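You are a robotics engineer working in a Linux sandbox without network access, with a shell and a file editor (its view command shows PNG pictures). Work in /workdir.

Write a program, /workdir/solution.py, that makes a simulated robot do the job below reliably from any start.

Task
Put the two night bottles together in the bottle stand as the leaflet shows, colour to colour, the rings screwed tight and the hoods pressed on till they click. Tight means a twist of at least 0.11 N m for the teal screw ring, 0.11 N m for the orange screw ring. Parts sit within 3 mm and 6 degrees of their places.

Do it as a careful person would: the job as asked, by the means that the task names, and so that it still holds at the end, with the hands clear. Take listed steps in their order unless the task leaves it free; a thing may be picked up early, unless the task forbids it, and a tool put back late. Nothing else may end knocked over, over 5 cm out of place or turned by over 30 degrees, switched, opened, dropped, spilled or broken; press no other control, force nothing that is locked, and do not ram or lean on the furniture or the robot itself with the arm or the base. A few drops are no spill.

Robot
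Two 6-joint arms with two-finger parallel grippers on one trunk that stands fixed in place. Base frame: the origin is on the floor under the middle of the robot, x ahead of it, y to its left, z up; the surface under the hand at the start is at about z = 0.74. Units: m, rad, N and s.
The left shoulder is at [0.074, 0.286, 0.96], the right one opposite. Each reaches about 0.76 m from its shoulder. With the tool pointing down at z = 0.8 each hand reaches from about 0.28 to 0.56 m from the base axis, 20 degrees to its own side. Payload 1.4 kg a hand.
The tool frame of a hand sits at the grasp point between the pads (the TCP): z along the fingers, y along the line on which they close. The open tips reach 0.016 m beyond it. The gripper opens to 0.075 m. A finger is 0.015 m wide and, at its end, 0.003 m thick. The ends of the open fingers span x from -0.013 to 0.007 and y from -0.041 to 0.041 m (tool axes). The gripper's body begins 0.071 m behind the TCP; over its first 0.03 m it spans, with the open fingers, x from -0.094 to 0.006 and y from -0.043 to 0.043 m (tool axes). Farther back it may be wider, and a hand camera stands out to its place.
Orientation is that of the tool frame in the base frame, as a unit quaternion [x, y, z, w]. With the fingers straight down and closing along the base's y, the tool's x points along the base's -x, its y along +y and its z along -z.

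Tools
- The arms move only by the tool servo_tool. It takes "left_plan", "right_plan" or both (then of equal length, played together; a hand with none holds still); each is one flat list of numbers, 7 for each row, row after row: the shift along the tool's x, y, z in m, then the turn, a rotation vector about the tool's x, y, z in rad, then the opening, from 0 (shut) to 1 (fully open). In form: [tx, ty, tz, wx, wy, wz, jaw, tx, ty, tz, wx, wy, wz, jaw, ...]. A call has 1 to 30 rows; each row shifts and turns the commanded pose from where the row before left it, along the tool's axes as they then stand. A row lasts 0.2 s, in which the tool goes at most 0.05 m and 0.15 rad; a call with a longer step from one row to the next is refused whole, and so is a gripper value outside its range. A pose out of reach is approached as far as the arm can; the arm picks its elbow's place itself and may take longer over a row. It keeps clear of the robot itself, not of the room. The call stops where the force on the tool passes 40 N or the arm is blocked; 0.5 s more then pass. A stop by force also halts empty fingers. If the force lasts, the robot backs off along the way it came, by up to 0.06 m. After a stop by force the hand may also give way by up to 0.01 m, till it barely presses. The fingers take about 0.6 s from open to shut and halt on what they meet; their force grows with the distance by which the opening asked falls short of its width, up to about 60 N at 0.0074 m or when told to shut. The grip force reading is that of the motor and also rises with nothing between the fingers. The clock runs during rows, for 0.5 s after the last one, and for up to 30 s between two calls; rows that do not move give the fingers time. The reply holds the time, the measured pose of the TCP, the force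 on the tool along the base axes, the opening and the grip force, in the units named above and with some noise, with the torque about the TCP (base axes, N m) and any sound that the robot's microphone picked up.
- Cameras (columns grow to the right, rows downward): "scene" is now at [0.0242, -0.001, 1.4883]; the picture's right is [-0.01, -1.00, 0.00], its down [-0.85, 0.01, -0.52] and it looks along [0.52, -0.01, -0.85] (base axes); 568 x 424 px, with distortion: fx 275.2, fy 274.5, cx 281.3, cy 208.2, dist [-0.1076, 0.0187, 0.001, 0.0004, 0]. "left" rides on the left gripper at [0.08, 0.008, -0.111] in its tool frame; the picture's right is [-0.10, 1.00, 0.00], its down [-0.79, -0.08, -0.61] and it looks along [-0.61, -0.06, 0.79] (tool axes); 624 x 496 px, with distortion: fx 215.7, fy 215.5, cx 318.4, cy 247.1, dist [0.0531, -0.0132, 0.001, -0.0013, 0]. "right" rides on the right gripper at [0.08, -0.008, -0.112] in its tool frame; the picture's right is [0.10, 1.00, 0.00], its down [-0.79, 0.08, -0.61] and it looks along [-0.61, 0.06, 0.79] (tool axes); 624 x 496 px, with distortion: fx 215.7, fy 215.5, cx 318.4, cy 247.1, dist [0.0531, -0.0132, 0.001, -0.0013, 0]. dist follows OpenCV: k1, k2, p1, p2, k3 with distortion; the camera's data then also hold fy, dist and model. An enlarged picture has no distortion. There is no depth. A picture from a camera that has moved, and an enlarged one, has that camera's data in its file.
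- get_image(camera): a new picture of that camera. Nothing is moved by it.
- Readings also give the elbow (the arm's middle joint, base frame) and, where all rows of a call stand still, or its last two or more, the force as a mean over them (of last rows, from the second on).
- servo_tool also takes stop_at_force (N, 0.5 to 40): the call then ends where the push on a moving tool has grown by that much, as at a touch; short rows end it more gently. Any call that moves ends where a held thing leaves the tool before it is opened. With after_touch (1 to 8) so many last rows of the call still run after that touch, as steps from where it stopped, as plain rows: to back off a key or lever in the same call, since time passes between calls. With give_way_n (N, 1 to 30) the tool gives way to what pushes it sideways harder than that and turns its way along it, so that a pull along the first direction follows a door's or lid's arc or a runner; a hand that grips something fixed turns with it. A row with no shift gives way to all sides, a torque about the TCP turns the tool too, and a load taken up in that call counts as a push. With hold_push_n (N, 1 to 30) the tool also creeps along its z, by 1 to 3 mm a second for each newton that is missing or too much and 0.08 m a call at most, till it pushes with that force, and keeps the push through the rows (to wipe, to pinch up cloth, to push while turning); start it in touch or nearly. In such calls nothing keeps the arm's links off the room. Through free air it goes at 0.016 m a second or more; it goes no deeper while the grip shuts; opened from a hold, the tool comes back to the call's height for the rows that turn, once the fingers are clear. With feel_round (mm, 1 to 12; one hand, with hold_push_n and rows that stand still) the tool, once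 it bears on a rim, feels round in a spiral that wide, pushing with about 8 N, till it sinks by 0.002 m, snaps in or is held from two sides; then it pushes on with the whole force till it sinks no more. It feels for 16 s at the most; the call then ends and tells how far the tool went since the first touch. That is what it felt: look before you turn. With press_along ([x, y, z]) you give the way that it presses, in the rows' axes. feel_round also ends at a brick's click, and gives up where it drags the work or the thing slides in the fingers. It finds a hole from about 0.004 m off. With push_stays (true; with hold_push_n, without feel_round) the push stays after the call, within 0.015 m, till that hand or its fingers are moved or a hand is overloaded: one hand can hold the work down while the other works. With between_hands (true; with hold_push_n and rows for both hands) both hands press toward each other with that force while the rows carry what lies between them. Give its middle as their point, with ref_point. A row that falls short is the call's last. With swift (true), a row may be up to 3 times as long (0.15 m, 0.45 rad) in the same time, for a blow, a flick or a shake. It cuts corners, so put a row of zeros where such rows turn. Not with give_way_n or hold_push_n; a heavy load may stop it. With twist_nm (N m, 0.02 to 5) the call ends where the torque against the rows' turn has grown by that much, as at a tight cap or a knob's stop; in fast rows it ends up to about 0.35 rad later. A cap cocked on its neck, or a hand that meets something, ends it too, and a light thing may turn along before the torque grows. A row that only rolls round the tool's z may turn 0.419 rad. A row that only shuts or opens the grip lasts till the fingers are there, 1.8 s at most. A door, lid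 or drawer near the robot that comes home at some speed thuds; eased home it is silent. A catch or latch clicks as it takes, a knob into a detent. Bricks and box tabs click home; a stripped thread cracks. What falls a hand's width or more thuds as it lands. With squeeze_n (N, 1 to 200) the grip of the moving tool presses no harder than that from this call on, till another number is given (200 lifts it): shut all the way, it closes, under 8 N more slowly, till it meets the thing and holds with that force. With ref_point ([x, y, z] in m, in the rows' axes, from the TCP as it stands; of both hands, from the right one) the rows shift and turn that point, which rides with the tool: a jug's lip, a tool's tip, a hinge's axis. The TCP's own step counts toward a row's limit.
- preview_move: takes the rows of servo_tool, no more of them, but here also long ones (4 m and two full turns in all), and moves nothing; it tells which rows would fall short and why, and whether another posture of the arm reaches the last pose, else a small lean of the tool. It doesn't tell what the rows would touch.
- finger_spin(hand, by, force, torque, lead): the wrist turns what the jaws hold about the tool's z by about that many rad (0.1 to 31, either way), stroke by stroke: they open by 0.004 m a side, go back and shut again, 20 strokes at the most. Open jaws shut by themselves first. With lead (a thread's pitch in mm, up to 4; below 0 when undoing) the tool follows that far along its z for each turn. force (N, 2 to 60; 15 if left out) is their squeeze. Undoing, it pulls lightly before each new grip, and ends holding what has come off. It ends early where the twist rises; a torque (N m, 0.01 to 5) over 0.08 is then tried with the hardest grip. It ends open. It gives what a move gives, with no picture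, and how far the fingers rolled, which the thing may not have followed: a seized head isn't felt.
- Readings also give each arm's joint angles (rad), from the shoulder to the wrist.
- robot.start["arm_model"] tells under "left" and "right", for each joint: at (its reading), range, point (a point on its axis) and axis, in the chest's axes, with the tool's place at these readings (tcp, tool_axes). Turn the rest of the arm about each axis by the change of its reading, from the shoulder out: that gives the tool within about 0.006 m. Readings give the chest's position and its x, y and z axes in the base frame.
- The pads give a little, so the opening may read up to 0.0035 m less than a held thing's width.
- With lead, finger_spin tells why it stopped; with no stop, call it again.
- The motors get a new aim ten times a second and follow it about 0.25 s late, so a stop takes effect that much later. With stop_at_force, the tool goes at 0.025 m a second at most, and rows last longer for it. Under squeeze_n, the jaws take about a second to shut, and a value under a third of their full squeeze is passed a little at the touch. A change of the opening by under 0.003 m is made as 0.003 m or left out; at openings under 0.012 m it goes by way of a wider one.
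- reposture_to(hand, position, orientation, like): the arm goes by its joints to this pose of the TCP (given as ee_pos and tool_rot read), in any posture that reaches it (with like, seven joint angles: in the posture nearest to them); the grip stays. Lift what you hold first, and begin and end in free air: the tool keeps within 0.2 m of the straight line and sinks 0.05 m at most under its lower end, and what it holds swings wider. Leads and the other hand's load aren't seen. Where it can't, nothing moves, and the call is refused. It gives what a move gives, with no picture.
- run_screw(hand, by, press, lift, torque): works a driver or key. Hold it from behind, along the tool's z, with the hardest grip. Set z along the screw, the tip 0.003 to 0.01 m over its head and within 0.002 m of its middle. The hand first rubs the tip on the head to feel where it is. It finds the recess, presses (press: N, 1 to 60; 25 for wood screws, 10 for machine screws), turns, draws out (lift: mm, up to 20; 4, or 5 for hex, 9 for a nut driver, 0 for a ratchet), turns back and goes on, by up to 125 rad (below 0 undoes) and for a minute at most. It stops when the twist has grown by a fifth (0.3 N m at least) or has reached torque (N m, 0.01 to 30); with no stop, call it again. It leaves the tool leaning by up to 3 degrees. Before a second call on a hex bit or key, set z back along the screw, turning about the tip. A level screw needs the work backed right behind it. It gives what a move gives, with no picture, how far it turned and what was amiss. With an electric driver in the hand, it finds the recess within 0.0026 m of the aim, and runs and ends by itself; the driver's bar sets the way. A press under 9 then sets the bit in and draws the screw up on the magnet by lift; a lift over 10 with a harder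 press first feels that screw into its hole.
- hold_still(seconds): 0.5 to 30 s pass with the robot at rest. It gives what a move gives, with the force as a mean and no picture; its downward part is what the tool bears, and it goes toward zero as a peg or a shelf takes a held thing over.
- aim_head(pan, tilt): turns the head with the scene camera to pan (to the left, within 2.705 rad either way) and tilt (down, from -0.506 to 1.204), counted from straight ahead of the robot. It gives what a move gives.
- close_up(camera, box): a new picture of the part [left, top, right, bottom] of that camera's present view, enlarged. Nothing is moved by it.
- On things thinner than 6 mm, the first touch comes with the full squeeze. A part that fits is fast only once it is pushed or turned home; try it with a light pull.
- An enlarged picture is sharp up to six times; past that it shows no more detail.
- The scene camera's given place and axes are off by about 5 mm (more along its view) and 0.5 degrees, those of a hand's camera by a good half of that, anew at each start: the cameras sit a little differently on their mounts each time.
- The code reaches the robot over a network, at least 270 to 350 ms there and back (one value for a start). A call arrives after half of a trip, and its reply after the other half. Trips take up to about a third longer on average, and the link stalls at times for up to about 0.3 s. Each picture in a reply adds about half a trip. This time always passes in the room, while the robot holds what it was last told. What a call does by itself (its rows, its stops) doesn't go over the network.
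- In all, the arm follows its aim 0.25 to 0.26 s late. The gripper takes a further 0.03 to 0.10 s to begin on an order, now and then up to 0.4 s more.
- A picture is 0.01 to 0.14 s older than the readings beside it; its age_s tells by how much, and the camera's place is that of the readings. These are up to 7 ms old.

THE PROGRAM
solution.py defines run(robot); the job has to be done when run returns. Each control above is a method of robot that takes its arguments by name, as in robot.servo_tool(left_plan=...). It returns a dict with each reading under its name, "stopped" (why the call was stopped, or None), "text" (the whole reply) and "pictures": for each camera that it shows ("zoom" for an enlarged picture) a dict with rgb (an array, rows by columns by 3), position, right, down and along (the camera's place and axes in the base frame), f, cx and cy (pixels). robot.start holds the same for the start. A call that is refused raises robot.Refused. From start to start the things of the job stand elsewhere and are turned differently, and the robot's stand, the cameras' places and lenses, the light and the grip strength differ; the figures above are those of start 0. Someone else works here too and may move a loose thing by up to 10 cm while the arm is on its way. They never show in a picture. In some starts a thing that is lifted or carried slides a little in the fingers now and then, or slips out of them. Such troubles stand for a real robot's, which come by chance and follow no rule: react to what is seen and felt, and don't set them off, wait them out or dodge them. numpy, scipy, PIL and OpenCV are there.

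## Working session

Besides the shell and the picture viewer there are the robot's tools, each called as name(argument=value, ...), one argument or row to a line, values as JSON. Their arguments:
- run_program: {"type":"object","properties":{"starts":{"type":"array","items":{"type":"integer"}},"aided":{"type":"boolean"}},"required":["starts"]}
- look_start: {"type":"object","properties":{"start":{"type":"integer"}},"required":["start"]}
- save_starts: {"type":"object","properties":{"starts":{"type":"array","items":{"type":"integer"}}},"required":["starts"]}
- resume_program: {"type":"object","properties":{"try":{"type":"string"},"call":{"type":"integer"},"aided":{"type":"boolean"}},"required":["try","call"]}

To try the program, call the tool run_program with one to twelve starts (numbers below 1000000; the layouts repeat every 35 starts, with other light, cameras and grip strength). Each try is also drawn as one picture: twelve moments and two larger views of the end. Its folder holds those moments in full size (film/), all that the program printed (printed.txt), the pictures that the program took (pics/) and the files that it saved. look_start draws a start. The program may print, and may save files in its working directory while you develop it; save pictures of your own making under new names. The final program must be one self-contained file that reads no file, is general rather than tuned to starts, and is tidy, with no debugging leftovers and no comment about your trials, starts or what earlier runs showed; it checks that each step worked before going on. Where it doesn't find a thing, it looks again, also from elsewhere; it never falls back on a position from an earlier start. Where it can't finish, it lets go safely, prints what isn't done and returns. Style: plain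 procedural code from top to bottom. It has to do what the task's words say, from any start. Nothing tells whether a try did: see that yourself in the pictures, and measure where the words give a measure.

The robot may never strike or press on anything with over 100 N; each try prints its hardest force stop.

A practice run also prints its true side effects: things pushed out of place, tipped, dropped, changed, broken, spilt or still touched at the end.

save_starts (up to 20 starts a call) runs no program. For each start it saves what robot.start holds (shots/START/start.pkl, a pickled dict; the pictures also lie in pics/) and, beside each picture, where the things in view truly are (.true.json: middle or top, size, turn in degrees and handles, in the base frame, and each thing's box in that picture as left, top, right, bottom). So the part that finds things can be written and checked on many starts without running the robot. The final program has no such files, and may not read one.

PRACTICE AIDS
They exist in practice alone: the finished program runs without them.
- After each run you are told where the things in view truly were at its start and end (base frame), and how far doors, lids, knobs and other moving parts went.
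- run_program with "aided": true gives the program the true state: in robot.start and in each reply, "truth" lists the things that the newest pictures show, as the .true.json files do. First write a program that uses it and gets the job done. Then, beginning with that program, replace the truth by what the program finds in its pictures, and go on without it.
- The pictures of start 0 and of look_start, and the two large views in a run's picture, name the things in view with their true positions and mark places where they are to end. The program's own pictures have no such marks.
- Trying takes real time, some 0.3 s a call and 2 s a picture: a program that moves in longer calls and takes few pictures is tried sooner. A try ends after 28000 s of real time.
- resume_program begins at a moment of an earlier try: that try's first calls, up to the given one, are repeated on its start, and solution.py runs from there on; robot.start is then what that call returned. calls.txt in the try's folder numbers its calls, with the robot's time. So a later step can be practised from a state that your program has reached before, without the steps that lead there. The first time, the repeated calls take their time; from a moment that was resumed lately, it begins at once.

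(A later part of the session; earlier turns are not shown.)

```bash
cd /workdir; sed -n 1,300p src/g_*.py
```

```text
# ---------------------------------------------------------------- keeping track of the parts

PLAINLY = 0.55      # a part shows plainly if this share of its outline lies on edges


def missing():
    return [name for name, part in S.parts.items() if not part.known and part.kind != "sleeve"]


def fallen(name):
    """Whether a part is on the table, but not upright."""
    return S.parts[name].known and S.parts[name].parent is None and frame(name)[1][2, 2] < 0.95


def forget(name):
    """Notes that the place of a part is no longer known, nor that of its twin on the same plate."""
    kind = S.parts[name].kind
    for lost in [f"{colour} {kind}" for colour in COLOURS] if kind in PLATES else [name]:
        S.parts[lost].known, S.parts[lost].seated, S.parts[lost].parent = False, False, None


def observe_all(view, names):
    """Takes in these parts. If a hand's picture shows them badly, that hand may be far from where it is read."""
    before, trials = (S.x, S.P), []
    for number in range(len(names) + 1 if view.camera in SIDE else 1):
        S.x, S.P = before[0].copy(), before[1].copy()
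        if number:
            loosen(view.camera + " posture", 4 * POSTURE_ERROR)
        first = max(number - 1, 0)
        fits = observe(view, names[first:] + names[:first])
        trials.append((np.mean([fit.quality for fit in fits.values()] or [1]) - 0.08 * bool(number), fits, S.x, S.P))
        if trials[-1][0] > PLAINLY:
            break
    _, fits, S.x, S.P = max(trials, key=lambda trial: trial[0])
    return fits


def check_table(view):
    """Takes in the parts on the table and the stand, and forgets those that should show plainly but don't."""
    distances = {name: np.linalg.norm(middle_of(name) - view.p) for name, part in S.parts.items()
                 if located(name) and part.parent not in SIDE and in_picture(view, middle_of(name), -40)}
    faint = [name for name, part in S.parts.items() if part.seated and part.kind in ("tube", "teat")]
    fits = observe_all(view, sorted(distances, key=lambda name: (name in faint, distances[name])))
    stand_shows = any(fit.good for name, fit in fits.items() if S.parts[name].kind == "socket")
    for name, fit in fits.items():
        part = S.parts[name]
        plain = fit.share > 0.55 and view.f[0] / distances[name] > 500 and not (part.kind == "socket" and stand_shows)
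        if plain and fit.quality < 0.25 and part.parent is None and (view.camera == "scene" or part.doubts < 2):
            part.doubts += 1
            forget(name)


def survey():
    """Finds the parts with the head's camera, and any that it doesn't show with the hands' cameras."""
    for hand in SIDE:
        park(hand)
    S.leaflet = find_leaflet(whole_view("scene"))
    tiles = [enlarged_view("scene", np.array([0.47, y, TABLE]), 0.27) for y in (0.33, 0, -0.33)]
    for tile in tiles:
        check_table(tile)
    search(tiles)
    for name in filter(fallen, S.parts):
        view = enlarged_view("scene", middle_of(name), 0.07)
        refit_askew(name, [view], 0.45)
        check_table(view)
    for hand, side in SIDE.items():
        for x, y, azimuth in ((0.33, 0.42, -0.5), (0.4, 0.2, -0.3), (0.37, 0.03, -0.7), (0.3, 0.1, -1.3)):
            if missing() and held_by(hand) is None:
                travel(hand, np.array([x, y * side, 0.97]), tool_axes(azimuth * side, 0.2))
                search([whole_view(hand)])
        park(hand)
    S.surveyed = True


def look_round(hand):
    """Checks with the hand's camera that the things on the table are still where they were."""
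    before = missing()
    check_table(whole_view(hand))
    lost = [name for name in missing() if name not in before]
    require(not lost, "no longer in the same place: " + ", ".join(lost))


def keeps_apart(hand, q, busy):
    """Whether an arm stays clear of these points on its way to the joint angles q."""
    body = np.vstack([np.vstack([arm_balls(hand, at), placed(gripper_points(OPEN)[::9], *arm_frames(hand, at)[2:])])
                      for at in np.linspace(q, S.arms[hand].joints, 8, endpoint=False)])
    return np.linalg.norm(body[:, None] - busy, axis=-1).min() > 0.17


def watch(hand, name):
    """Takes the idle hand to where its camera sees the work on a part across the view of the working hand."""
    eye, work = OTHER[hand], middle_of(name) * [1, 1, 0] + UP * (TABLE + 0.1)
    own = unit(work - aim(S.whole[hand]).p)
    busy = np.vstack([arm_balls(hand, S.arms[hand].joints), placed(moving_points(hand)[::9], *frame(hand)[:2])])
    marks = work + np.array([(x, y, z) for x in (-1, 1) for y in (-1, 1) for z in (-3, -1.5, 0, 1, 2)]) * 0.02
    others = [(SHAPES[part.kind], *frame(other)[:2]) for other, part in S.parts.items()
              if located(other) and np.linalg.norm((middle_of(other) - work)[:2]) > 0.04]
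    stations = []
    for bearing, distance, askance, lean in product(SIDE[hand] * np.radians(np.arange(20, 161, 10)),
                                                    (0.26, 0.33, 0.42), (0, 0.6, -0.6), (0.3, 0.6, 0.9)):
        p = work + [-distance * np.cos(bearing), -distance * np.sin(bearing), 0.1]
        R = tool_axes(bearing + askance, lean)
        if reach_margin(eye, p, R) > 0.15 and free_distance(placed(gripper_points(OPEN)[::3], p, R)).min() > 0.025:
            camera = p + R @ S.arms[eye].mount[0]
            hidden = np.any([hidden_by_gripper(p, R, OPEN, marks, camera, True), hidden_by_arm(hand, marks, camera, False),
                             *(hidden_by(shape, (marks - at) @ axes, (camera - at) @ axes) for shape, at, axes in others)], 0)
            across = np.linalg.norm(np.cross(own, unit(work - camera)))
            stations.append((across - distance - hidden.mean() - 0.2 * abs(askance) - 0.1 * abs(lean - 0.6), p, R))
    for _, p, R in sorted(stations, key=lambda station: -station[0]):
        if keeps_apart(eye, solve_arm(eye, p, R)[0], busy):
            S.arms[eye].jaw = 1.0
            travel(eye, p, R)
            look_round(eye)
            S.arms[eye].watching = True
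            return


def close_views(hand, name):
    """Enlarged pictures of a part, from the other hand if it watches, and from the working hand."""
    middle, views = middle_of(name), []
    if S.arms[OTHER[hand]].watching:
        half = (middle[2] - TABLE) / 2
        views.append(enlarged_view(OTHER[hand], middle - UP * (half - 0.02), half + 0.025))
    radius = max(0.055, SHAPES[S.parts[name].kind].height * 0.75)
    return [*views, enlarged_view(hand, middle - UP * 0.01, radius)]


def freedoms(name, shift, swing):
    """The ways in which a part can move, as changes of its state. In the jaws it moves along the pads only."""
    part, foot = S.parts[name], S.x[S.block[name]][:3]
    if part.parent in SIDE:
        return np.vstack([np.eye(5)[[0, 2]] * shift, np.r_[np.cross([0, 1, 0], foot - [0, 0, 0.01]), 0, 1] * swing])
    a, b = part.R[:, :2].T * (SHAPES[part.kind].height / 2 if fallen(name) else GRIPS[part.kind][0])
    return np.vstack([np.eye(3, 5) * shift, np.r_[b, 1, 0] * swing, np.r_[-a, 0, 1] * swing])


def refit(name, views, moves, guesses, least=0.0, enough=0.68):
    """Fits a part that may have made these moves, also from other first guesses until a fit is good enough.

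    Returns how well it shows. If that is no more than least, it returns 0 and changes nothing."""
    block, before, trials = S.block[name], (S.x, S.P), []
    for spread, offset, handicap in [(0.2, 0, 0), (1, 0, 0.03), *((0.6, guess, 0.07) for guess in guesses)]:
        S.x, S.P = before[0].copy(), before[1].copy()
        S.x[block] += offset
        S.P[block, block] += spread ** 2 * moves.T @ moves
        for view in views:
            observe(view, [name])
        fits = [fit for fit in (fit_part(view, name) for view in views) if fit]
        score = np.mean([fit.quality - 0.01 * fit.surprise for fit in fits] or [0]) - handicap
        trials.append((score, max((fit.quality for fit in fits if fit.good), default=0), S.x, S.P))
        if len(trials) > 1 and max(trial[0] for trial in trials) > enough:
            break
    _, quality, *best = max(trials, key=lambda trial: trial[0])
    S.x, S.P = best if quality > least else before
    return quality if quality > least else 0.0


def refit_askew(name, views, least):
    """Fits a part from first guesses that are tilted every way. On the stand, a tilted part also rides higher."""
    shift, swing, reach, lift, enough = (0.004, 0.14, 3.5, 0, 0.85) if fallen(name) else (0.01, 0.2, 4.5, 0.36, 0.68)
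    moves = freedoms(name, shift, swing)
    tilts = sorted((np.hypot(a, b), a, b) for a, b in product(range(-4, 5), repeat=2))
    return refit(name, views, moves, [[0, 0, lift * size, a, b] @ moves for size, a, b in tilts if size < reach],
                 least, enough)


def look_closely(hand, name, shift, swing, support=()):
    """Fits the support, and a part that may have shifted and swung, in enlarged pictures. Returns how well it shows.

    A part that has fallen over, or lies loose on the stand, is also looked for askew."""
    views = close_views(hand, name)
    fits = [fit for view in views for fit in (observe if view.camera == hand else observe_all)(view, support).values()]
    if fits and not any(fit.good for fit in fits):
        forget(support[0])
        raise Setback("the stand is not where it was")
    moves = freedoms(name, shift, swing)
    quality = refit(name, views, moves, 2 * np.r_[moves, -moves])
    if fallen(name) and not quality:
        return refit_askew(name, views, 0.4)
    if quality > PLAINLY or not support or S.parts[name].seated or S.parts[name].parent not in S.parts:
        return quality
    return refit_askew(name, views, PLAINLY) or quality


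def look_for(hand, name, shift, swing, support=()):
    """Looks closely at a part that is not held, and gives it up for lost if it does not show."""
    quality = look_closely(hand, name, shift, swing, support)
    if not quality:
        forget(name)
        raise Setback(f"the {name} is not where it should be")
    return quality


# ---------------------------------------------------------------- picking and placing

def go_over(hand, p, R, least):
    """Parks the other hand, takes this one to hover over the pose, and looks round."""
    park(OTHER[hand])
    travel(hand, p + UP * hover_rise(hand, p, R, least), R)
    look_round(hand)


def close_on(hand, grip):
    """Shuts the jaws. Returns how much wider they stand than the part should let them: 0 if they have it."""
    _, width, squeeze, _ = GRIPS[grip]
    set_jaws(hand, 0, rest=6, squeeze_n=squeeze)
    spare = S.reply[hand + "_opening"] - width
    return spare - np.clip(spare, -max(0.0035, width * (0.28 if grip.startswith(SOFT) else 0.1)), 0.002)


def take_hold(hand, name, grip):
    """Notes that a part now rides with the hand, square between the pads."""
    (p, R, _), (foot, axes, _) = frame(hand), frame(name)
    across, axis = np.array([0.0, 1, 0]), unit(axes[:, 2] @ R * [1, 0, 1])
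    put_part(name, hand, (foot - p) @ R * [1, 0, 1], [0.001, 0.0003, 0.001, 0.008, 0.02],
             np.stack([np.cross(across, axis), across, axis], -1))
    S.parts[name].grip = grip


def pick(name, plan):
    hand, below = plan.hand, S.parts[name].parent
    offset, hold = (table[plan.index] for table in grip_table(plan.grip))
    way, axis = way_in(frame(name)[1] @ hold), frame(name)[1][:, 2]

    def goal(short=0.0):
        foot, axes, _ = frame(name)
        p, R = foot + axes @ offset + way * short, axes @ hold
        lowest = placed(gripper_points(plan.opening), p, R)[:, 2].min()
        return p + UP * max(0, TABLE + 0.001 - lowest), R

    S.arms[hand].jaw = plan.opening / OPEN
    loosen(name, [0.003, 0.003, 0, 0, 0])
    go_over(hand, *goal(0.045), 0.005)
    require(approach(hand, lambda: goal(0.045), UP, 0, 0.015), f"the fingers meet something over the {name}")
    look_for(hand, name, 0.003, 0.08)
    require(frame(name)[1][:, 2] @ axis > 0.98, f"the {name} lies otherwise than it seemed")
    require(approach(hand, goal, way, 0.022, 0.015), f"the fingers meet something at the {name}")
    look_for(hand, name, 0.002, 0.03)
    approach(hand, goal, way, 0.008, 0.007)
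    for short in (0, 0.0025):
        look_for(hand, name, 0.0015, 0.02)
        line_up(hand, lambda: goal(short), way, 0, 0.0013)
        spare = close_on(hand, plan.grip)
        if spare <= 0 or short:
            break
        set_jaws(hand, plan.opening, rest=4)
        rise(hand, 0.012, way)
    require(spare == 0, f"the jaws did not close on the {name} as they should")
    take_hold(hand, name, plan.grip)
    rise(hand, hover_rise(hand, *frame(hand)[:2], seat_of(name).depth + 0.01 if below else 0.04))


def carrying_pose(hand, name, foot, axes, spin):
    """The tool pose that has the held part at foot, axes, with the jaws turned by spin about its axis."""
    (p, R, _), (own_foot, own_axes, _) = frame(hand), frame(name)
    across = R[:, 1] @ own_axes
    M = axes @ rot(UP * (spin - np.arctan2(-across[0], across[1]))) @ own_axes.T
    return foot + M @ (p - own_foot), M @ R


def plan_carry(hand, name, place):
    """The best way to hold a part at a place in the present grip: its cost, and the tool's goal as a function."""
    p, R = map(np.array, zip(*(carrying_pose(hand, name, *place.pose(), spin) for spin in AZIMUTHS)))
    cost = rate(hand, p, R, jaw_widths(S.parts[name].grip)[1], place.depth + 0.015, place.support)
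    return SimpleNamespace(cost=cost.min() + place.cost, place=place,
                           goal=lambda: carrying_pose(hand, name, *place.pose(), AZIMUTHS[cost.argmin()]))


def misfit(name):
    """How far a part is off its seat: aside, upwards, and in tilt."""
    foot, axes, _ = frame(name)
    miss = foot + (axes[:, 2] - UP) * GRIPS[S.parts[name].kind][0] - seat_of(name).pose()[0]
    return np.array([np.linalg.norm(miss[:2]), miss[2], np.arccos(min(1, axes[2, 2]))])


def sits_right(name):
    """Whether a part is in its place. Of a hood, whose outline is faint, the click tells more than the picture."""
    part = S.parts[name]
    if part.kind == "hood":
        return part.clicked and np.all(np.abs(misfit(name)) < 2 * SITS_RIGHT)
    return np.all(np.abs(misfit(name)) < SITS_RIGHT)


def lose_hold(name):
    """Notes that a part has left the hand. If it was over its seat, that is where it is looked for first."""
    base = seat_of(name).base
    over_seat = located(base) and misfit(name)[0] < 0.02
    forget(name)
    if over_seat:
        put_part(name, base, UP * SEATS[S.parts[name].kind][1], [0.0005] * 3 + [0.005] * 2)


def let_go(hand, name):
    """Opens the jaws and lifts the hand clear."""
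    unload(hand)
    set_jaws(hand, jaw_widths(S.parts[name].grip)[1] + 0.004, rest=4)
    lose_hold(name)
    rise(hand, 0.05, way_in(frame(hand)[1]))
```

```bash
cd /workdir; sed -n 301,600p src/g_*.py; cat dev/devrun.py
```

```text
def put_down(name, places=None):
    """Puts a held part down on a free spot of the table, so that it can be picked up in another grip."""
    hand = S.parts[name].parent
    carry = cheapest(plan_carry(hand, name, place) for place in places or stopovers(name))
    require(carry is not None, f"there is no room to put the {name} down")
    go_over(hand, *carry.goal(), 0.035)
    look_closely(hand, name, 0.003, 0.08)
    approach(hand, carry.goal, UP, 0.012, 0.012)
    approach(hand, carry.goal, UP, 0.001, 0.004)
    let_go(hand, name)


def bring(hand, name, carry):
    """Carries the held part over its seat and lowers it into it.

    A teat or ring that is down rights itself when it is let go; lifted again, a ring would take the bottle along."""
    goal, place = carry.goal, carry.place
    down = [0.008, 0.0045, 0.2] if S.parts[name].kind in ("teat", "ring") else [0.005, 0.0045, 0.09]

    def aside():
        """The goal, shifted against the way in which the wrist gives, so that a rim that catches slides in."""
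        p, R = goal()
        return p + (braced(hand, p, R, 0.45)[0] - p) * [1, 1, 0], R

    go_over(hand, *goal(), place.depth + 0.015)
    watch(hand, name)
    require(look_closely(hand, name, 0.003, 0.08, place.support), f"the {name} does not show in the {hand} hand")
    if place.depth > place.close + 0.02:
        line_up(hand, goal, UP, place.depth + 0.004, 0.003)
    for _ in range(3):
        require(approach(hand, goal, UP, place.close + 0.013, 0.012), f"the {name} meets something on its way down")
        look_closely(hand, name, 0.002, 0.05, place.support)
        line_up(hand, aside, UP, place.close + 0.002, 0.001)
        approach(hand, goal, UP, 0, 0.005, steer=0)
        look_closely(hand, name, 0.002, 0.07, place.support)
        if np.all(misfit(name) < down):
            return
        rise(hand, max(0.01, place.close + 0.022 - misfit(name)[1]))
    raise Setback(f"the {name} does not go down into its place")


def press_home(hand):
    """Presses the held hood down, harder and harder, till it clicks."""
    set_jaws(hand, 0, squeeze_n=45)
    for _ in range(10):
        if S.clicks or upward_force(hand) > 32:
            break
        bear_down(hand, 5)


def note_seated(name):
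    """Notes that a part is in its place. A ring is still to be screwed tight, and a hood to be inspected."""
    part, base, spot = S.parts[name], seat_of(name).base, UP * SEATS[S.parts[name].kind][1]
    part.seated, part.done = True, part.kind not in ("ring", "hood")
    if part.kind == "teat":
        put_part(name, base, spot + S.x[S.block[name]][:3] * [1, 1, 0], [0.0007, 0.0007, 0.0003, 0.005, 0.005])
    else:
        put_part(name, base, spot, [0.0003, 0.0003, 0.001 if part.kind == "ring" else 0.0002, 0.002, 0.002])


def seat(name, carry):
    """Puts a held part in its place on the stand, and checks by eye or by its click that it sits right."""
    part, support = S.parts[name], carry.place.support
    hand = part.parent
    loosen(support[0], [0.001, 0.001, 0, 0, 0])
    S.clicks = 0
    bring(hand, name, carry)
    if part.kind == "hood":
        press_home(hand)
        part.clicked |= S.clicks > 0
    let_go(hand, name)
    loosen(support[0], [0.0007, 0.0007, 0, 0, 0])
    if part.kind == "hood":
        require(part.clicked, f"the {name} did not click")
    else:
        look_for(hand, name, 0.002, 0.09, support)
        require(sits_right(name), f"the {name} sits askew")
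    note_seated(name)


def look_over(name, shift, swing):
    """Has both hands look from close by at a part on the stand. Returns how well it shows."""
    plan = plan_pick(name)[0]
    offset, hold = (table[plan.index] for table in grip_table(plan.grip))
    foot, axes, _ = frame(name)
    go_over(plan.hand, foot + axes @ offset, axes @ hold, 0.06)
    watch(plan.hand, name)
    return look_for(plan.hand, name, shift, swing, stack_of(name))


def fit_in(name):
    """Takes a part from wherever it is to its place on the stand, or to where it can be gripped better."""
    part, stops = S.parts[name], None
    require(part.known, f"the {name} is not to be seen")
    if part.parent in S.parts:
        plain = look_over(name, 0.003, 0.08) > PLAINLY and misfit(name)[1] > -SITS_RIGHT[1]
        if plain and sits_right(name):
            return note_seated(name)
        if part.kind == "teat" and not plain:       # a tube's bare top looks somewhat like a teat's foot
            forget(name)
            raise Setback(f"the {name} is not on its tube")
    if part.parent not in SIDE:
        plan, stops = plan_pick(name)
        pick(name, plan)
    elif part.attempts % 3 == 0:
        stops = stopovers(name)
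    carry = plan_carry(part.parent, name, seat_of(name))
    if stops or np.isinf(carry.cost):
        put_down(name, stops)
    else:
        seat(name, carry)


# ---------------------------------------------------------------- screwing

def plan_strokes(name):
    """The hand, the lean and the range of azimuths that turn a ring best."""
    p, R = grip_table("ring's flange")
    p, leans, plans = p + seat_of(name).pose()[0] - UP * 0.002, GRIPS["ring's flange"][3], []
    for hand in SIDE:
        cost = rate(hand, p, R, OPEN, 0.05, [name, *stack_of(name)]) + 12 * (leans[:, None] - 0.2) ** 2
        for lean, start, count in product(range(len(leans)), range(len(AZIMUTHS)), range(5, 19)):
            worst = cost[lean, (start - np.arange(count + 1)) % len(AZIMUTHS)].max()
            plans.append(SimpleNamespace(cost=worst + 18 / (count - 2), hand=hand, lean=lean, start=AZIMUTHS[start],
                                         sweep=AZIMUTHS[count]))
    best = cheapest(plans)
    require(best is not None, f"the {name} can't be reached for turning")
    return best


def press(hand, force):
    """Presses straight down with this force."""
    bear_down(hand, force - max(upward_force(hand), 0))
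    play(hand, [], rest=6, hold_push_n=force, press_along=(-UP @ S.arms[hand].command[1]).tolist())


def screw_on(name):
    """Screws a ring down in strokes. The push keeps the bottle from turning along, and limits the twist."""
    plan, support = plan_strokes(name), stack_of(name)
    hand, (offset, hold) = plan.hand, (table[plan.lean, 0] for table in grip_table("ring's flange"))

    def goal(turned=0.0):
        spin = rot(UP * (plan.start - turned))
        return frame(name)[0] + spin @ offset, spin @ hold

    def turned_so_far():
        across = frame(hand)[1][:, 1]
        return (plan.start - np.arctan2(-across[0], across[1]) + 1) % (2 * np.pi) - 1

    def swing(last, force, **options):
        """Takes the tool round the ring's axis, from where it is."""
        angles = np.linspace(turned_so_far(), last, int(abs(last - turned_so_far()) / 0.095) + 2)
        poses = [braced(hand, *reading_for(hand, *goal(angle)), force) for angle in angles]
        p = S.arms[hand].command[0]
        if force:
            options.update(turn=0.1, hold_push_n=force, press_along=(-UP @ poses[0][1]).tolist())
        return play(hand, [(p + spot - poses[0][0], axes) for spot, axes in poses[1:]], **options)

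    def measure_height():
        loosen(name, [0, 0, 0.001, 0, 0])
        loosen(support[0], [0.0007, 0.0007, 0, 0, 0])
        require(look_closely(hand, name, 0.0005, 0.01, support), f"the {name} does not show on its bottle")
        return S.x[S.block[name]][2]

    S.arms[hand].jaw = 1.0
    go_over(hand, *goal(), 0.05)
    watch(hand, name)
    approach(hand, goal, UP, 0.012, 0.013)
    for _ in range(int(14 / plan.sweep) + 3):
        measure_height()
        line_up(hand, goal, UP, 0, 0.002)
        require(close_on(hand, "ring's flange") == 0, f"the jaws did not close on the {name} as they should")
        press(hand, 16)
        reply = swing(plan.sweep - 0.35, 16, rest=0, twist_nm=0.15)
        S.x[S.block[name]][2] -= THREAD_PITCH * turned_so_far() / (2 * np.pi)
        twist = 0.0
        if "torque" in (reply["stopped"] or ""):
            press(hand, 16)
            twist = swing(turned_so_far() + 0.35, 16, rest=0)[hand + "_ft_torque"][2]
        unload(hand)
        set_jaws(hand, OPEN, rest=3)
        rise(hand, 0.008)
        if twist > 0.17 and measure_height() < TIGHT_HEIGHT + 0.0012:
            S.parts[name].done = True
            return rise(hand, 0.045)
        check_move(hand, swing(0, 0, rest=4))
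    raise Setback(f"the {name} does not get tight")


# ---------------------------------------------------------------- the job

def inspect(name):
    """Looks whether a hood still stands over its socket: with the head's camera, and in doubt from close by."""
    part, support = S.parts[name], stack_of(name)
    for hand in SIDE:
        park(hand)
    loosen(support[0], [0.001, 0.001, 0, 0, 0])
    fit = observe(enlarged_view("scene", middle_of(name) - UP * 0.05, 0.11), [support[0], name]).get(name)
    if fit is None or not fit.good:
        look_over(name, 0.01, 0.15)
        part.seated = sits_right(name)
        require(part.seated, f"the {name} no longer sits right")
    part.done = True


def back_off():
    """Opens a hand that holds no part, and lifts both hands clear of the table."""
    for hand, arm in S.arms.items():
        if arm.jaw == 0:
            unload(hand)
            play(hand, [], rest=6)
            if slipped(hand):
                lose_hold(held_by(hand))
            if not held_by(hand):
                set_jaws(hand, S.reply[hand + "_opening"] + 0.014, rest=3)
        p, R, _ = frame(hand)
        crowded = free_distance(placed(moving_points(hand), p, R)).min() < 0.012
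        nudge(hand, UP * hover_rise(hand, p, R, 0.04 * crowded), step=0.012)


def attempt(step, *arguments):
    """Takes a step. After a setback it says what happened, and gets the hands clear for a new look at the table."""
    try:
        step(*arguments)
    except (Setback, S.robot.Refused) as setback:
        print(setback)
        S.surveyed = False
        back_off()


def get_ready():
    """Turns the head to the table, and has each hand's camera look at its fingers till they show well."""
    call("aim_head", pan=0.0, tilt=1.02)
    for hand in SIDE:
        for y in (0.45, 0.35, 0.25):
            travel(hand, np.array([0.25, y * SIDE[hand], 1.0]), tool_axes(0, 0))
            picture = S.robot.close_up(camera=hand, box=[230, 170, 430, 330])["pictures"]["zoom"]
            if observe_fingers(take_in(hand, picture)):
                break


def share_out(a, b):
    """Tubes and teats have no colour: gives each bottle the one that is easier to bring to it."""
    picks = [rate_picks(name, frame(name)[:2], [S.parts[name].kind]) for name in (a, b)]
    plans = [plan_move(name, source, seat_of(name)) for name in (a, b) for source in picks]
    costs = [plan.cost if plan else 20 for plan in plans]
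    if costs[1] + costs[2] < costs[0] + costs[3]:
        S.block[a], S.block[b], S.parts[a].R, S.parts[b].R = S.block[b], S.block[a], S.parts[b].R, S.parts[a].R


def still_to_do():
    """The parts that are not yet fitted, in the leaflet's order."""
    return [f"{colour} {kind}" for kind in SEATS for colour in COLOURS if not S.parts[f"{colour} {kind}"].done]


def next_step():
    """Works on one part of the kind whose turn it is: the one that is begun, else the one tried less often."""
    kind = S.parts[still_to_do()[0]].kind
    parts = {name: S.parts[name] for name in still_to_do() if S.parts[name].kind == kind}
    name = min(parts, key=lambda n: (kind == "hood" and parts[n].seated, parts[n].parent is None, parts[n].attempts))
    parts[name].attempts += 1
    if missing() or not S.surveyed:
        survey()
    require(plate_pose("socket") is not None, "the stand is not to be seen")
    if kind in ("tube", "teat") and sum(part.known and part.parent is None for part in parts.values()) == 2:
        share_out(*parts)
    if not parts[name].seated:
        fit_in(name)
    elif kind == "ring":
        screw_on(name)
    else:
        inspect(name)


def run(robot):
    cv2.setNumThreads(1)
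    S.robot, S.surveyed = robot, False
    start_filter(robot.start)
    attempt(get_ready)
    while still_to_do() and max(S.parts[name].attempts for name in still_to_do()) < MOST_ATTEMPTS:
        attempt(next_step)
    for hand in [*SIDE] * 2:
        if held_by(hand):
            attempt(put_down, held_by(hand))
        attempt(park, hand)
    print("Not done: " + ", ".join(still_to_do()) if still_to_do() else "Both bottles are put together.")
"""development wrapper: the real program plus logging, overlays and checkpoints"""
import sys,traceback,builtins;sys.path.insert(0,'/workdir/dev')
import load
from load import *
G=load.__dict__
LOG=None
def log(*a):
    LOG.write(f'#{S.robot.n} '+' '.join(str(x) for x in a)+'\n');LOG.flush()
class Log:
    def __init__(s,robot,n=0): s.r=robot;s.start=robot.start;s.Refused=robot.Refused;s.n=n;s.truth=robot.start.get('truth');s.f=open('texts.txt','w')
    def __getattr__(s,name):
        def f(**k):
            s.n+=1
            r=getattr(s.r,name)(**k)
            if r.get('truth'): s.truth=r['truth']
            s.f.write(f"#{s.n} {name} { {a:(b if not a.endswith('_plan') else (len(b)//7,np.round(np.reshape(b,(-1,7))[:,:6].sum(0),4).tolist(),b[-1])) for a,b in k.items()} }\n{r['text']}\n\n");s.f.flush()
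            extra=[l for l in r['text'].split('\n') if l and not l.startswith(('left_','right_','time_s','chest','head','left joints','right joints'))]
            if extra and name not in('get_image','close_up'): log('  TEXT',' '.join(extra)[:260])
            return r
        return f
mm=lambda v:np.round(np.asarray(v)*1000,1).tolist()
def checkpoint(tag=''):
    d={k:v for k,v in S.__dict__.items() if k not in('robot','whole')}
    d['reply']={k:v for k,v in d['reply'].items() if k!='pictures'}
    d['whole']={c:SimpleNamespace(**{k:x for k,x in v.__dict__.items() if k not in('rgb','gx','gy','maps','free','off_plates')}) for c,v in S.whole.items()}
    pickle.dump(d,open(f'state_{S.robot.n}.pkl','wb'));log('CHECKPOINT',tag,'t',S.reply['time_s'],'cpu %.0f'%time.process_time())
def terr(n):
    if not S.robot.truth or not located(n): return ''
    c=middle_of(n);T=[t for t in S.robot.truth if t['name'].split()[-1]==S.parts[n].kind]
    if not T: return ''
    t=min(T,key=lambda t:np.linalg.norm(c-t['centre']));return 'true %s t%d est-true %s'%(np.round(np.array(t['centre'])*1000).astype(int).tolist(),t['tilt'],mm(c-t['centre']))
def wrap(name,before=None,after=None):
    f=G[name]
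    def g(*a,**k):
        if before: before(*a,**k)
        r=f(*a,**k)
        if after: after(r,*a,**k)
        return r
    G[name]=g
def st(h):
    r=S.reply;return 'F %s T %s o %s/%s'%(np.round(r.get(h+'_mean force',r[h+'_ft_force']),1).tolist(),r[h+'_ft_torque'],r[h+'_opening'],r[h+'_gripper_force'])
last={}
def obs_after(f,view,names):
    last['f']=f
    if not hasattr(view,'tag'): view.tag=S.robot.n if not any(v is view for v in last.get('views',[])) else S.robot.n-len(last['views'])+1+[v is view for v in last['views']].index(True);view.fits={}
    view.fits.update(f)
    if not last.get('quiet'): cv2.imwrite(f'o{view.tag:03d}.jpg',draw(view,view.fits))
def fs(views=None):
    F=[getattr(v,'fits',{}) for v in last['views']] if views is None else [last['f']]
    return ' | '.join(' '.join('%s:%.2f/%d%s'%(n[0]+n.split()[1][:3],f.quality,f.surprise,'' if f.good else '!') for n,f in fits.items()) for fits in F)
def state():
    d={k:v for k,v in S.__dict__.items() if k not in('robot','whole')}
    d['reply']={k:v for k,v in d['reply'].items() if k!='pictures'}
    return d
def cal(n):
    if os.path.exists('/workdir/dev/CAL'):
        V=[{k:(x.astype(np.float16) if k=='rgb' else x) for k,x in v.__dict__.items() if k not in('gx','gy','fits')} for v in last['views']]
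        pickle.dump((n,state(),V,S.robot.truth),open(f'cal_{S.robot.n:03d}.pkl','wb'))
def inst():
    wrap('observe',after=obs_after)
    wrap('close_views',after=lambda r,h,n:last.update(views=r,fits=[]))
    def looked(r,h,n,*a):
        for v in last['views']:
            f=fit_part(v,n)
            if f and hasattr(v,'fits'): v.fits[n]=f
            if hasattr(v,'fits'): cv2.imwrite(f'o{v.tag:03d}.jpg',draw(v,v.fits))
        log(' look',r,n,fs(),'x',mm(S.x[S.block[n]][:3]) if S.parts[n].parent else '',np.round(np.degrees(S.x[S.block[n]][3:]),1).tolist(),terr(n));cal(n)
    wrap('look_closely',after=looked)
    wrap('refit',before=lambda *a:last.update(quiet=1),after=lambda *a:last.update(quiet=0))
    wrap('watch',after=lambda r,h,n:log(' watch',S.arms[OTHER[h]].watching))
    wrap('press_home',after=lambda r,h:log('  pressed',mm(frame(h)[0]),st(h),S.clicks))
    wrap('observe_all',after=lambda f,v,n:last.update(f=f))
    wrap('check_table',after=lambda r,v:log(' check',v.camera,fs(1),'missing',missing() if len(missing())<12 else 'all'))
    wrap('search',after=lambda r,v:log(' search',v[0].camera,'missing',missing()))
    wrap('accept',after=lambda r,n,*a:log('  found',n,mm(middle_of(n)),'tilt %d'%np.degrees(np.arccos(frame(n)[1][2,2])),terr(n)))
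    wrap('observe_fingers',after=lambda f,v:log(' fingers',v.camera,f,mm(S.x[S.block[v.camera+' camera']])))
    wrap('next_step',before=lambda:checkpoint('next '+still_to_do()[0]))
    wrap('seat',before=lambda n,c:log('seat',n,'cost %.1f'%c.cost))
    wrap('inspect',before=lambda n:log('inspect',n),after=lambda r,n:log('inspected',n,fs(1),terr(n)))
    wrap('put_down',before=lambda n,*a:log('put_down',n))
    wrap('pick',before=lambda n,p:log('pick',n,p.hand,p.grip,'lean',round(np.degrees(GRIPS[p.grip][3][p.index[0]])),'az',p.index[1]*10,'cost %.1f'%p.cost,'open',mm(p.opening)))
    wrap('plan_strokes',after=lambda r,n:log('strokes',n,r.hand,np.round(np.degrees([GRIPS['ring'][3][r.lean],r.start,r.sweep]))))
    wrap('travel',after=lambda r,h,p,R:log(' travel',h,mm(p),'miss',mm(p-frame(h)[0]),st(h)))
    wrap('approach',after=lambda r,h,goal,way,end,stride,**k:log('  appr',mm(end),r,'miss',mm(goal()[0]+way*end-frame(h)[0]),'rot %.1f'%np.degrees(np.linalg.norm(rotvec(goal()[1]@frame(h)[1].T))),st(h)))
    wrap('set_jaws',after=lambda r,h,w,**k:log('  jaws',mm(w),st(h)))
    wrap('press',after=lambda r,h,f:log('  press',mm(frame(h)[0]),st(h)))
    wrap('unload',before=lambda h:log('  unload from',mm(frame(h)[0]),st(h)),after=lambda r,h:log('  unloaded',mm(frame(h)[0]),st(h)))
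    wrap('bear_down',after=lambda r,h,f:log('  bear %.0f'%f,mm(frame(h)[0]),st(h)))
    wrap('rise',after=lambda r,h,*a:log('  rise',st(h)))
    def pr(*a): log('PRINT',*a);builtins.print(f'#{S.robot.n}',*a)
    G['print']=pr
def inject(seed):
    rng=np.random.default_rng(seed);f=G['bring'];kinds=open('/workdir/dev/INJECT').read().split()
    todo=set()
    for k in kinds: todo|={f'{c} {k[:-1]}' for c in COLOURS} if k[-1]=='2' else {f'{rng.choice(COLOURS)} {k}'}
    def bring(hand,name,carry):
        if name not in todo: return f(hand,name,carry)
        todo.discard(name);p,R=carry.goal();G['park'](OTHER[hand])
        route=plan_route(hand,p+UP*hover_rise(hand,p,R,carry.place.depth+0.015),R);k=max(1,int(len(route)*rng.uniform(0.1,0.8)))
        play(hand,route[:k],rest=0);log('DROP',name,mm(middle_of(name)))
        S.arms[hand].jaw=min(1,(GRIPS[S.parts[name].grip][1]+0.012)/OPEN);play(hand,route[k:k+3],rest=2)
        G['set_jaws'](hand,0,rest=4)
        raise Setback('practice drop of the '+name)
    G['bring']=bring
def run(robot):
    global LOG
    LOG=open('log.txt','w');inst()
    if os.path.exists('/workdir/dev/INJECT'): inject(int(os.getcwd().split('_start')[-1]))
    s=os.getcwd().split('_start')[-1];cfg=json.load(open('/workdir/dev/resume.json')) if os.path.exists('/workdir/dev/resume.json') else {}
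    try:
        if robot.start['time_s']>0.5:
            r,n,*opt=cfg[s];S.__dict__.update(pickle.load(open(f'/workdir/runs/{r}/state_{n}.pkl','rb')));S.robot=Log(robot,n)
            if opt:
                S.robot.n=opt[0]['n'];note_reply(robot.start)
                for h in SIDE: S.arms[h].command=S.arms[h].read;S.arms[h].astray=True
                if 'drop' in opt[0]:
                    h=[h for h in SIDE if held_by(h)][0];nudge(h,np.array(opt[0]['drop']),step=0.005)
                    set_jaws(h,0.062,rest=2);set_jaws(h,0,rest=3)
                exec(opt[0].get('exec','back_off()'),G)
                if 'until' in opt[0]:
                    f=G['still_to_do'];G['still_to_do']=lambda:[] if getattr(S.parts[opt[0]['until']],opt[0].get('flag','seated')) else ([] if S.robot.n>opt[0]['n']+170 else f())
            sv=S.surveyed;G['start_filter']=lambda r:None;G['get_ready']=lambda:setattr(S,'surveyed',sv);G['run'](S.robot)
        else:
            S.robot=Log(robot);G['run'](S.robot)
    except Exception:
        log(traceback.format_exc());builtins.print(traceback.format_exc()[-600:])
    log('END t',S.reply['time_s'],'cpu %.0f'%time.process_time())
```

```bash
cd /workdir; ls runs | grep ^050; cat dev/load.py; cat dev/lg.sh; grep -n -E "^#(7[5-9][0-9]|80[0-9]|81[0-9]) " runs/050_start148/log.txt | cut -c1-260 | head -70; ls runs/050_start148 | grep state | tr '\n' ' '
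```

```text
050_start140
050_start141
050_start142
050_start143
050_start144
050_start145
050_start146
050_start148
import glob,pickle,json,sys,time,os
exec(compile(''.join(open(f).read() for f in sorted(glob.glob('/workdir/src/*.py'))),'/tmp/sol_all.py','exec'))
open('/tmp/sol_all.py','w').write(''.join(open(f).read() for f in sorted(glob.glob('/workdir/src/*.py'))))
np.set_printoptions(precision=4,suppress=True,linewidth=170)
cv2.setNumThreads(1)
def truth_parts(T,sx=.056,sy=.006):
    out={};cnt={}
    for t in T:
        k=t['name'].split()[-1];c=np.array([*t['centre'][:2],.74])
        if k=='stand':
            a=np.radians(t['yaw']);u=np.array([np.cos(a),np.sin(a),0]);w=np.array([-u[1],u[0],0])
            out['orange socket']=c+u*sx+w*sy;out['teal socket']=c-u*sx+w*sy
        elif k in PROFILES and not t['tilt']:
            col=t['name'].split()[0]
            if col not in COLOURS: col=COLOURS[cnt.get(k,0)];cnt[k]=cnt.get(k,0)+1
            out[f'{col} {k}']=c
    return out
def draw(view,fits,sc=1,gam=1):
    im=cv2.resize((255*(view.rgb[...,::-1]/255)**gam).astype(np.uint8),None,fx=sc,fy=sc,interpolation=cv2.INTER_CUBIC)
    for n,f in fits.items():
        col=(0,255,0) if getattr(f,'good',True) else (0,0,255)
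        for u in (f.uv+.5)*sc-.5:
            if np.all(abs(u)<5000): cv2.circle(im,(int(u[0]*16),int(u[1]*16)),9,col,-1,cv2.LINE_AA,4)
        u=f.uv.max(0)*sc;cv2.putText(im,'%.2f %d'%(f.quality,getattr(f,'surprise',0)),(int(np.clip(u[0]-30,0,im.shape[1]-70)),int(np.clip(u[1]+10,12,im.shape[0]-3))),0,.42,(0,255,255),1)
    return im
#!/bin/bash
# lg.sh run from to
awk -v a=$2 -v b=$3 '{n=substr($1,2)+0; if(n>=a && n<=b) print}' /workdir/runs/$1/log.txt | grep -v "appr\| rise\|travel\|unload\|bear" | cut -c1-${4:-210}
533:#750   TEXT heard: thud
534:#751   jaws 0 F [-1.7, -1.4, -1.2] T [0.04, -0.01, 0.03] o 0.0/16.9
535:#751 PRINT practice drop of the orange hood
536:#752   unload from [404.8, -14.4, 964.7] F [-3.0, -2.4, -2.0] T [0.03, 0.03, 0.0] o 0.0/17.0
537:#752   unloaded [404.8, -14.4, 964.7] F [-3.0, -2.4, -2.0] T [0.03, 0.03, 0.0] o 0.0/17.0
538:#754   jaws 14.0 F [1.4, 1.4, 0.7] T [-0.04, 0.0, 0.01] o 0.014/0.1
539:#755 CHECKPOINT next teal hood t 1646.7 cpu 128
540:#756  travel right [250.0, -500.0, 1000.0] miss [-1.0, 0.6, 1.7] F [2.3, -2.3, 1.0] T [-0.07, -0.02, -0.06] o 0.014/0.0
541:#760  check scene ohoo:0.48/0 orin:0.75/0 obot:0.91/0 osoc:0.74/0 tsle:0.88/0 osle:0.84/2 missing []
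542:#760  check scene ohoo:0.30/1! trin:0.64/0 orin:0.70/0 tbot:0.91/0 obot:0.90/0 tsoc:0.72/1 osoc:0.69/0 tsle:0.83/0 osle:0.81/1 thoo:0.81/4 ttea:0.66/0 missing []
543:#760  check scene ohoo:0.38/0 trin:0.61/0 tbot:0.89/0 obot:0.92/0 tsoc:0.73/0 osoc:0.66/0 tsle:0.86/1 osle:0.84/0 thoo:0.81/4 ttea:0.64/0 missing []
544:#760  search scene missing []
545:#761  check scene ohoo:0.01/0! tsle:0.42/3! osle:0.52/5 thoo:0.71/0 missing []
546:#762  travel left [396.2, -1.3, 939.2] miss [3.5, -4.1, -1.0] F [-2.2, 2.1, -0.1] T [0.06, 0.05, -0.06] o 0.014/0.0
547:#763  check left ohoo:0.32/2! orin:0.45/0 obot:0.83/1 trin:0.56/0 osoc:0.67/1 tbot:0.89/0 tsoc:0.66/0 osle:0.62/1 tsle:0.55/0 thoo:0.64/0 ttea:0.79/0 missing []
548:#764  travel right [398.3, -263.1, 940.0] miss [2.1, 0.7, 2.2] F [-1.8, 0.9, 0.5] T [-0.07, 0.03, -0.01] o 0.0749/0.1
549:#765  check right trin:0.53/0 tbot:0.68/0 tsoc:0.70/0 thoo:0.94/2 ohoo:0.26/7! orin:0.48/0 obot:0.94/0 tsle:0.65/0 osoc:0.86/0 osle:0.86/0 ttea:0.74/0 missing []
550:#765  watch True
551:#767  look 0.0 orange hood osoc:0.88/0 obot:0.53/6 orin:0.81/2 ohoo:0.17/0! | osoc:0.93/4 obot:0.77/3 ohoo:0.16/2! x [-0.4, 0.0, 94.8] [-0.0, -0.0] true [612, -111, 768] t109 est-true [-213.7, 107.9, 107.0]
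552:#767 PRINT the orange hood is not where it should be
553:#769 CHECKPOINT next teal hood t 1700.5 cpu 157
554:#770  travel right [250.0, -500.0, 1000.0] miss [-2.2, 0.1, 1.2] F [0.1, 0.6, -2.1] T [0.02, -0.02, 0.05] o 0.0749/0.1
555:#771  travel left [250.0, 500.0, 1000.0] miss [1.0, -1.7, -4.1] F [2.3, 2.0, 0.8] T [0.06, -0.01, 0.06] o 0.014/0.0
556:#775  check scene orin:0.66/0 obot:0.92/0 osoc:0.73/0 tsle:0.96/0 osle:0.85/2 otea:0.85/0 missing ['orange hood']
557:#775  check scene trin:0.65/0 orin:0.60/0 tbot:0.90/0 obot:0.91/0 tsoc:0.72/0 osoc:0.70/0 tsle:0.87/1 osle:0.80/1 thoo:0.79/5 ttea:0.63/0 otea:0.89/0 missing ['orange hood']
558:#775  check scene trin:0.63/0 orin:0.64/0 tbot:0.89/0 obot:0.92/0 tsoc:0.71/0 osoc:0.65/0 tsle:0.82/1 osle:0.82/0 thoo:0.76/2 ttea:0.63/0 otea:0.91/0 missing ['orange hood']
559:#775   found orange hood [558.8, -416.9, 767.3] tilt 109 true [562, -420, 768] t109 est-true [-3.2, 3.1, -0.7]
560:#775  search scene missing []
561:#776  check scene tsle:0.45/3 osle:0.48/4 thoo:0.71/1 otea:0.42/0 missing []
562:#777  check scene ohoo:0.78/0 missing []
563:#777 pick teal hood right hood lean -60 az 300 cost 5.1 open 75.0
564:#778  travel right [597.6, -121.1, 884.4] miss [2.0, -2.1, 1.6] F [-4.4, -2.4, 0.6] T [-0.02, 0.08, 0.06] o 0.0749/0.1
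565:#779  check right thoo:0.69/0 ohoo:0.88/0 missing []
566:#784   appr 0 True miss [0.9, 1.7, -0.3] rot 0.5 F [0.1, 0.2, 2.2] T [-0.02, 0.06, -0.02] o 0.0749/0.2
567:#785  look 0.8333333333333334 teal hood thoo:0.83/0 x  [-0.8, -0.7] true [612, -111, 768] t109 est-true [-1.6, 2.5, -1.1]
568:#787   appr 22.0 True miss [0.6, -1.0, 1.3] rot 0.2 F [-3.8, -1.9, 2.0] T [-0.01, 0.05, 0.05] o 0.0749/0.0
569:#788  look 0.0 teal hood  x  [-0.8, -0.7] true [612, -111, 768] t109 est-true [-1.6, 2.5, -1.1]
570:#788 PRINT the teal hood is not where it should be
571:#790 CHECKPOINT next teal hood t 1776.2 cpu 190
572:#791  travel right [250.0, -500.0, 1000.0] miss [-2.5, 1.1, 2.6] F [3.0, -2.7, 1.4] T [-0.07, -0.01, -0.03] o 0.0749/0.1
573:#795  check scene orin:0.66/0 obot:0.90/0 osoc:0.72/0 tsle:0.88/0 osle:0.82/2 otea:0.86/0 missing ['teal hood']
574:#795  check scene trin:0.64/0 orin:0.61/0 tbot:0.89/0 obot:0.92/0 tsoc:0.72/1 osoc:0.69/0 tsle:0.86/1 osle:0.79/1 ttea:0.66/0 otea:0.89/0 missing ['teal hood']
575:#795  check scene trin:0.62/0 orin:0.56/0 tbot:0.89/0 obot:0.92/0 tsoc:0.74/0 osoc:0.65/0 tsle:0.82/1 osle:0.82/0 ohoo:0.88/2 ttea:0.61/0 otea:0.91/0 missing ['teal hood']
576:#795   found teal hood [611.4, -111.4, 765.6] tilt 110 true [612, -111, 768] t109 est-true [-0.6, -0.4, -2.4]
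577:#795  search scene missing []
578:#796  check scene tsle:0.46/5 osle:0.51/6 thoo:0.70/2 otea:0.43/0 missing []
579:#797  check scene ohoo:0.74/0 missing []
580:#797 pick teal hood right hood lean -60 az 300 cost 5.3 open 75.0
581:#798  travel right [600.9, -122.3, 884.5] miss [2.3, -2.2, 0.4] F [-5.7, -2.8, 0.6] T [-0.01, 0.09, 0.08] o 0.0749/0.0
582:#799  check right thoo:0.65/0 ohoo:0.88/0 missing []
583:#804   appr 0 True miss [-1.2, 1.4, 0.9] rot 0.6 F [-1.7, -0.4, 1.9] T [-0.01, 0.05, -0.02] o 0.0749/0.0
584:#805  look 0.9111111111111111 teal hood thoo:0.91/0 x  [-1.8, -1.7] true [612, -111, 768] t109 est-true [-0.5, 1.3, -2.7]
585:#807   appr 22.0 True miss [0.9, -1.3, 0.9] rot 0.2 F [-4.4, -2.7, 1.8] T [0.0, 0.1, 0.02] o 0.0749/0.1
586:#808  look 0.0 teal hood  x  [-1.8, -1.7] true [612, -111, 768] t109 est-true [-0.5, 1.3, -2.7]
587:#808 PRINT the teal hood is not where it should be
588:#810 CHECKPOINT next teal hood t 1845.3 cpu 224
589:#811  travel right [250.0, -500.0, 1000.0] miss [-0.4, 0.6, 0.0] F [1.8, -1.6, -0.1] T [-0.07, 0.0, 0.0] o 0.0749/0.2
590:#815  check scene orin:0.66/0 obot:0.90/0 osoc:0.74/0 tsle:0.98/0 osle:0.84/1 otea:0.89/0 missing ['teal hood']
591:#815  check scene trin:0.63/0 orin:0.60/0 tbot:0.88/0 obot:0.92/0 tsoc:0.72/0 osoc:0.68/0 tsle:0.85/1 osle:0.81/1 ttea:0.63/0 otea:0.89/0 missing ['teal hood']
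592:#815  check scene trin:0.61/0 orin:0.61/0 tbot:0.90/0 obot:0.92/0 tsoc:0.72/0 osoc:0.66/0 tsle:0.79/1 osle:0.82/0 ohoo:0.91/2 ttea:0.61/0 otea:0.91/0 missing ['teal hood']
593:#815   found teal hood [611.5, -111.5, 765.6] tilt 110 true [612, -111, 768] t109 est-true [-0.5, -0.5, -2.4]
594:#815  search scene missing []
595:#816  check scene tsle:0.54/5 osle:0.48/4 thoo:0.73/4 otea:0.45/0 missing []
596:#817  check scene ohoo:0.78/0 missing []
597:#817 pick orange hood right hood lean 78 az 90 cost 4.0 open 75.0
598:#818  travel right [552.4, -419.5, 879.7] miss [2.1, -0.6, 0.7] F [-2.0, -0.1, 0.8] T [0.07, 0.02, 0.03] o 0.0749/0.1
599:#819  check right ohoo:0.92/0 missing []
state_115.pkl state_164.pkl state_219.pkl state_250.pkl state_283.pkl state_329.pkl state_385.pkl state_433.pkl state_489.pkl state_5.pkl state_552.pkl state_578.pkl state_61.pkl state_629.pkl state_690.pkl state_721.pkl state_755.pkl state_769.pkl state_790.pkl state_810.pkl state_870.pkl state_885.pkl state_905.pkl state_922.pkl state_989.pkl state_992.pkl 
```

```bash
cd /workdir; ls dev; cat dev/h218b.py 2>/dev/null | head -60; ls runs/050_start148/pics | sed -n 1,12p
```

```text
INJECT
__pycache__
askew1.py
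askew2.py
askew3.py
base.py
build.py
calib.pkl
calib1.py
calib2.py
chk1.py
chk2.py
col1.py
det1.py
devrun.py
dropsim.py
ed.py
exp2.py
exp3.py
fing0.py
fing1.py
fing2.py
fing3.py
fric0.py
fric1.py
grip1.py
h218.py
h218b.py
h218c.py
harness.py
j1.py
jam.py
jam2.py
kin0.py
lay.py
leaf.py
leftt.py
lg.sh
load.py
loaded0.py
loaded1.py
loaded_cases.pkl
miss1.py
mkstates.py
model1.py
model2.py
mont.py
order1.pkl
order1.py
ph1.py
pickerr.py
plan1.py
plan2.py
plan3.py
plot.py
pose1.py
post1.py
qdist.py
r110.py
reach1.py
refit1.py
resume.json
retry.py
scr1.py
sing1.py
sing2.py
sing3.py
sink1.py
solution_033.py
solution_prev.py
solution_v7.py
spare1.py
st1.py
st2.py
st3.py
st4.py
st5.py
stiff0.py
stiff1.py
stiff2.py
stub.py
surv0.py
sv1.py
truth.py
tube1.py
u145.py
views.pkl
vis0.py
width1.py
worlds.pkl
zdist.py
exec(open('/workdir/dev/h218.py').read().split("n='orange hood'")[0])
n='orange hood';mid=middle_of(n);ims=[]
for cam,k in (('scene','789_zoom'),('scene','790_zoom'),('right','792_right'),('right','795_zoom')):
  v=take_in(cam,pic(k));before=S.x.copy(),S.P.copy();best=None;print(k)
  for t in (76,84,92,100,108,116):
    out=[]
    for h in range(43,100,8):
        S.x,S.P=before[0].copy(),before[1].copy()
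        put_resting(n,*resting('hood',mid,np.radians(t),np.radians(h)))
        f=fit_part(v,n);observe(v,[n]);f=fit_part(v,n);a=frame(n)[1][:,2]
        out.append('%d>%d/%d %.2f'%(h,np.degrees(np.arctan2(a[1],a[0])),np.degrees(np.arccos(a[2])),f.quality))
        if best is None or f.quality>best.quality: best=f
    print(t,' | '.join(out))
  S.x,S.P=before;ims.append(draw(v,{n:best}))
mont(ims,'/tmp/h218.png',2)
000_left.json
000_left.png
000_right.json
000_right.png
000_scene.json
000_scene.png
003_zoom.json
003_zoom.png
006_zoom.json
006_zoom.png
009_scene.json
009_scene.png
```

```bash
cd /workdir; cat dev/h218.py; cat dev/mont.py; cat dev/ed.py
```

```text
import sys;sys.path.insert(0,'/workdir/dev')
from load import *
from mont import mont
D='/workdir/runs/048_start218/pics/'
def pic(k):
    p=json.load(open(D+k+'.json'));p['rgb']=cv2.imread(D+k+'.png')[...,::-1].copy();return p
start_filter(pickle.load(open('/workdir/shots/218/start.pkl','rb')))
for h in SIDE: note_pose(h,np.array([0.25,0.5*SIDE[h],1.0]),tool_axes(0,0))
S.leaflet=find_leaflet(take_in('scene',pic('786_scene')))
for c,xy in (('teal',(0.362,-0.110)),('orange',(0.402,-0.005))):
    put_resting(c+' socket',np.r_[xy,TABLE],np.eye(3))
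    for k in SEATS:
        if (c,k)!=('orange','hood'):
            n=f'{c} {k}';put_part(n,seat_of(n).base,UP*SEATS[k][1],[.001]*5);note_seated(n)
tiles=[take_in('scene',pic(k+'_zoom')) for k in('787','788','789')]
for t in tiles: check_table(t)
search(tiles)
n='orange hood';print(middle_of(n),frame(n)[1][:,2])
v=take_in('scene',pic('790_zoom'));f=fit_part(v,n);ims=[draw(v,{n:f})];print(f.quality,f.surprise)
check_table(v);print(middle_of(n),frame(n)[1][:,2])
v=take_in('right',pic('792_right'));f=fit_part(v,n);ims+=[draw(v,{n:f})];print(f.quality,f.surprise)
check_table(v);print(middle_of(n),frame(n)[1][:,2])
v=take_in('right',pic('795_zoom'));f=fit_part(v,n);ims+=[draw(v,{n:f})];print(f.quality,f.surprise)
m=freedoms(n,0.003,0.08);print(refit(n,[v],m,2*np.r_[m,-m]));print(middle_of(n),frame(n)[1][:,2])
f=fit_part(v,n);ims+=[draw(v,{n:f})];print(f.quality,f.surprise)
mont(ims,'/tmp/h218.png',2)
import sys,cv2,numpy as np
def mont(files,out,cols=2,scale=1.0,label=True):
    ims=[cv2.imread(f) if isinstance(f,str) else f for f in files]
    ims=[cv2.resize(i,None,fx=scale,fy=scale,interpolation=cv2.INTER_CUBIC if scale>1 else cv2.INTER_AREA) for i in ims]
    h=max(i.shape[0] for i in ims); w=max(i.shape[1] for i in ims)
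    rows=(len(ims)+cols-1)//cols
    M=np.zeros((rows*h,cols*w,3),np.uint8)
    for k,i in enumerate(ims):
        r,c=divmod(k,cols); M[r*h:r*h+i.shape[0],c*w:c*w+i.shape[1]]=i
        if label and isinstance(files[k],str): cv2.putText(M,files[k].split('/')[-1][:-4],(c*w+3,r*h+12),0,0.4,(0,255,255),1)
    cv2.imwrite(out,M)
if __name__=='__main__':
    mont(sys.argv[4:],sys.argv[1],int(sys.argv[2]),float(sys.argv[3]))
def sub(f,a,b):
    f='/workdir/'+f;s=open(f).read();assert s.count(a)==1,(f,a,s.count(a));open(f,'w').write(s.replace(a,b))
def between(f,a,b,new):
    f='/workdir/'+f;s=open(f).read();i=s.index(a);j=s.index(b,i+1) if b else len(s);open(f,'w').write(s[:i]+new+s[j:])
```

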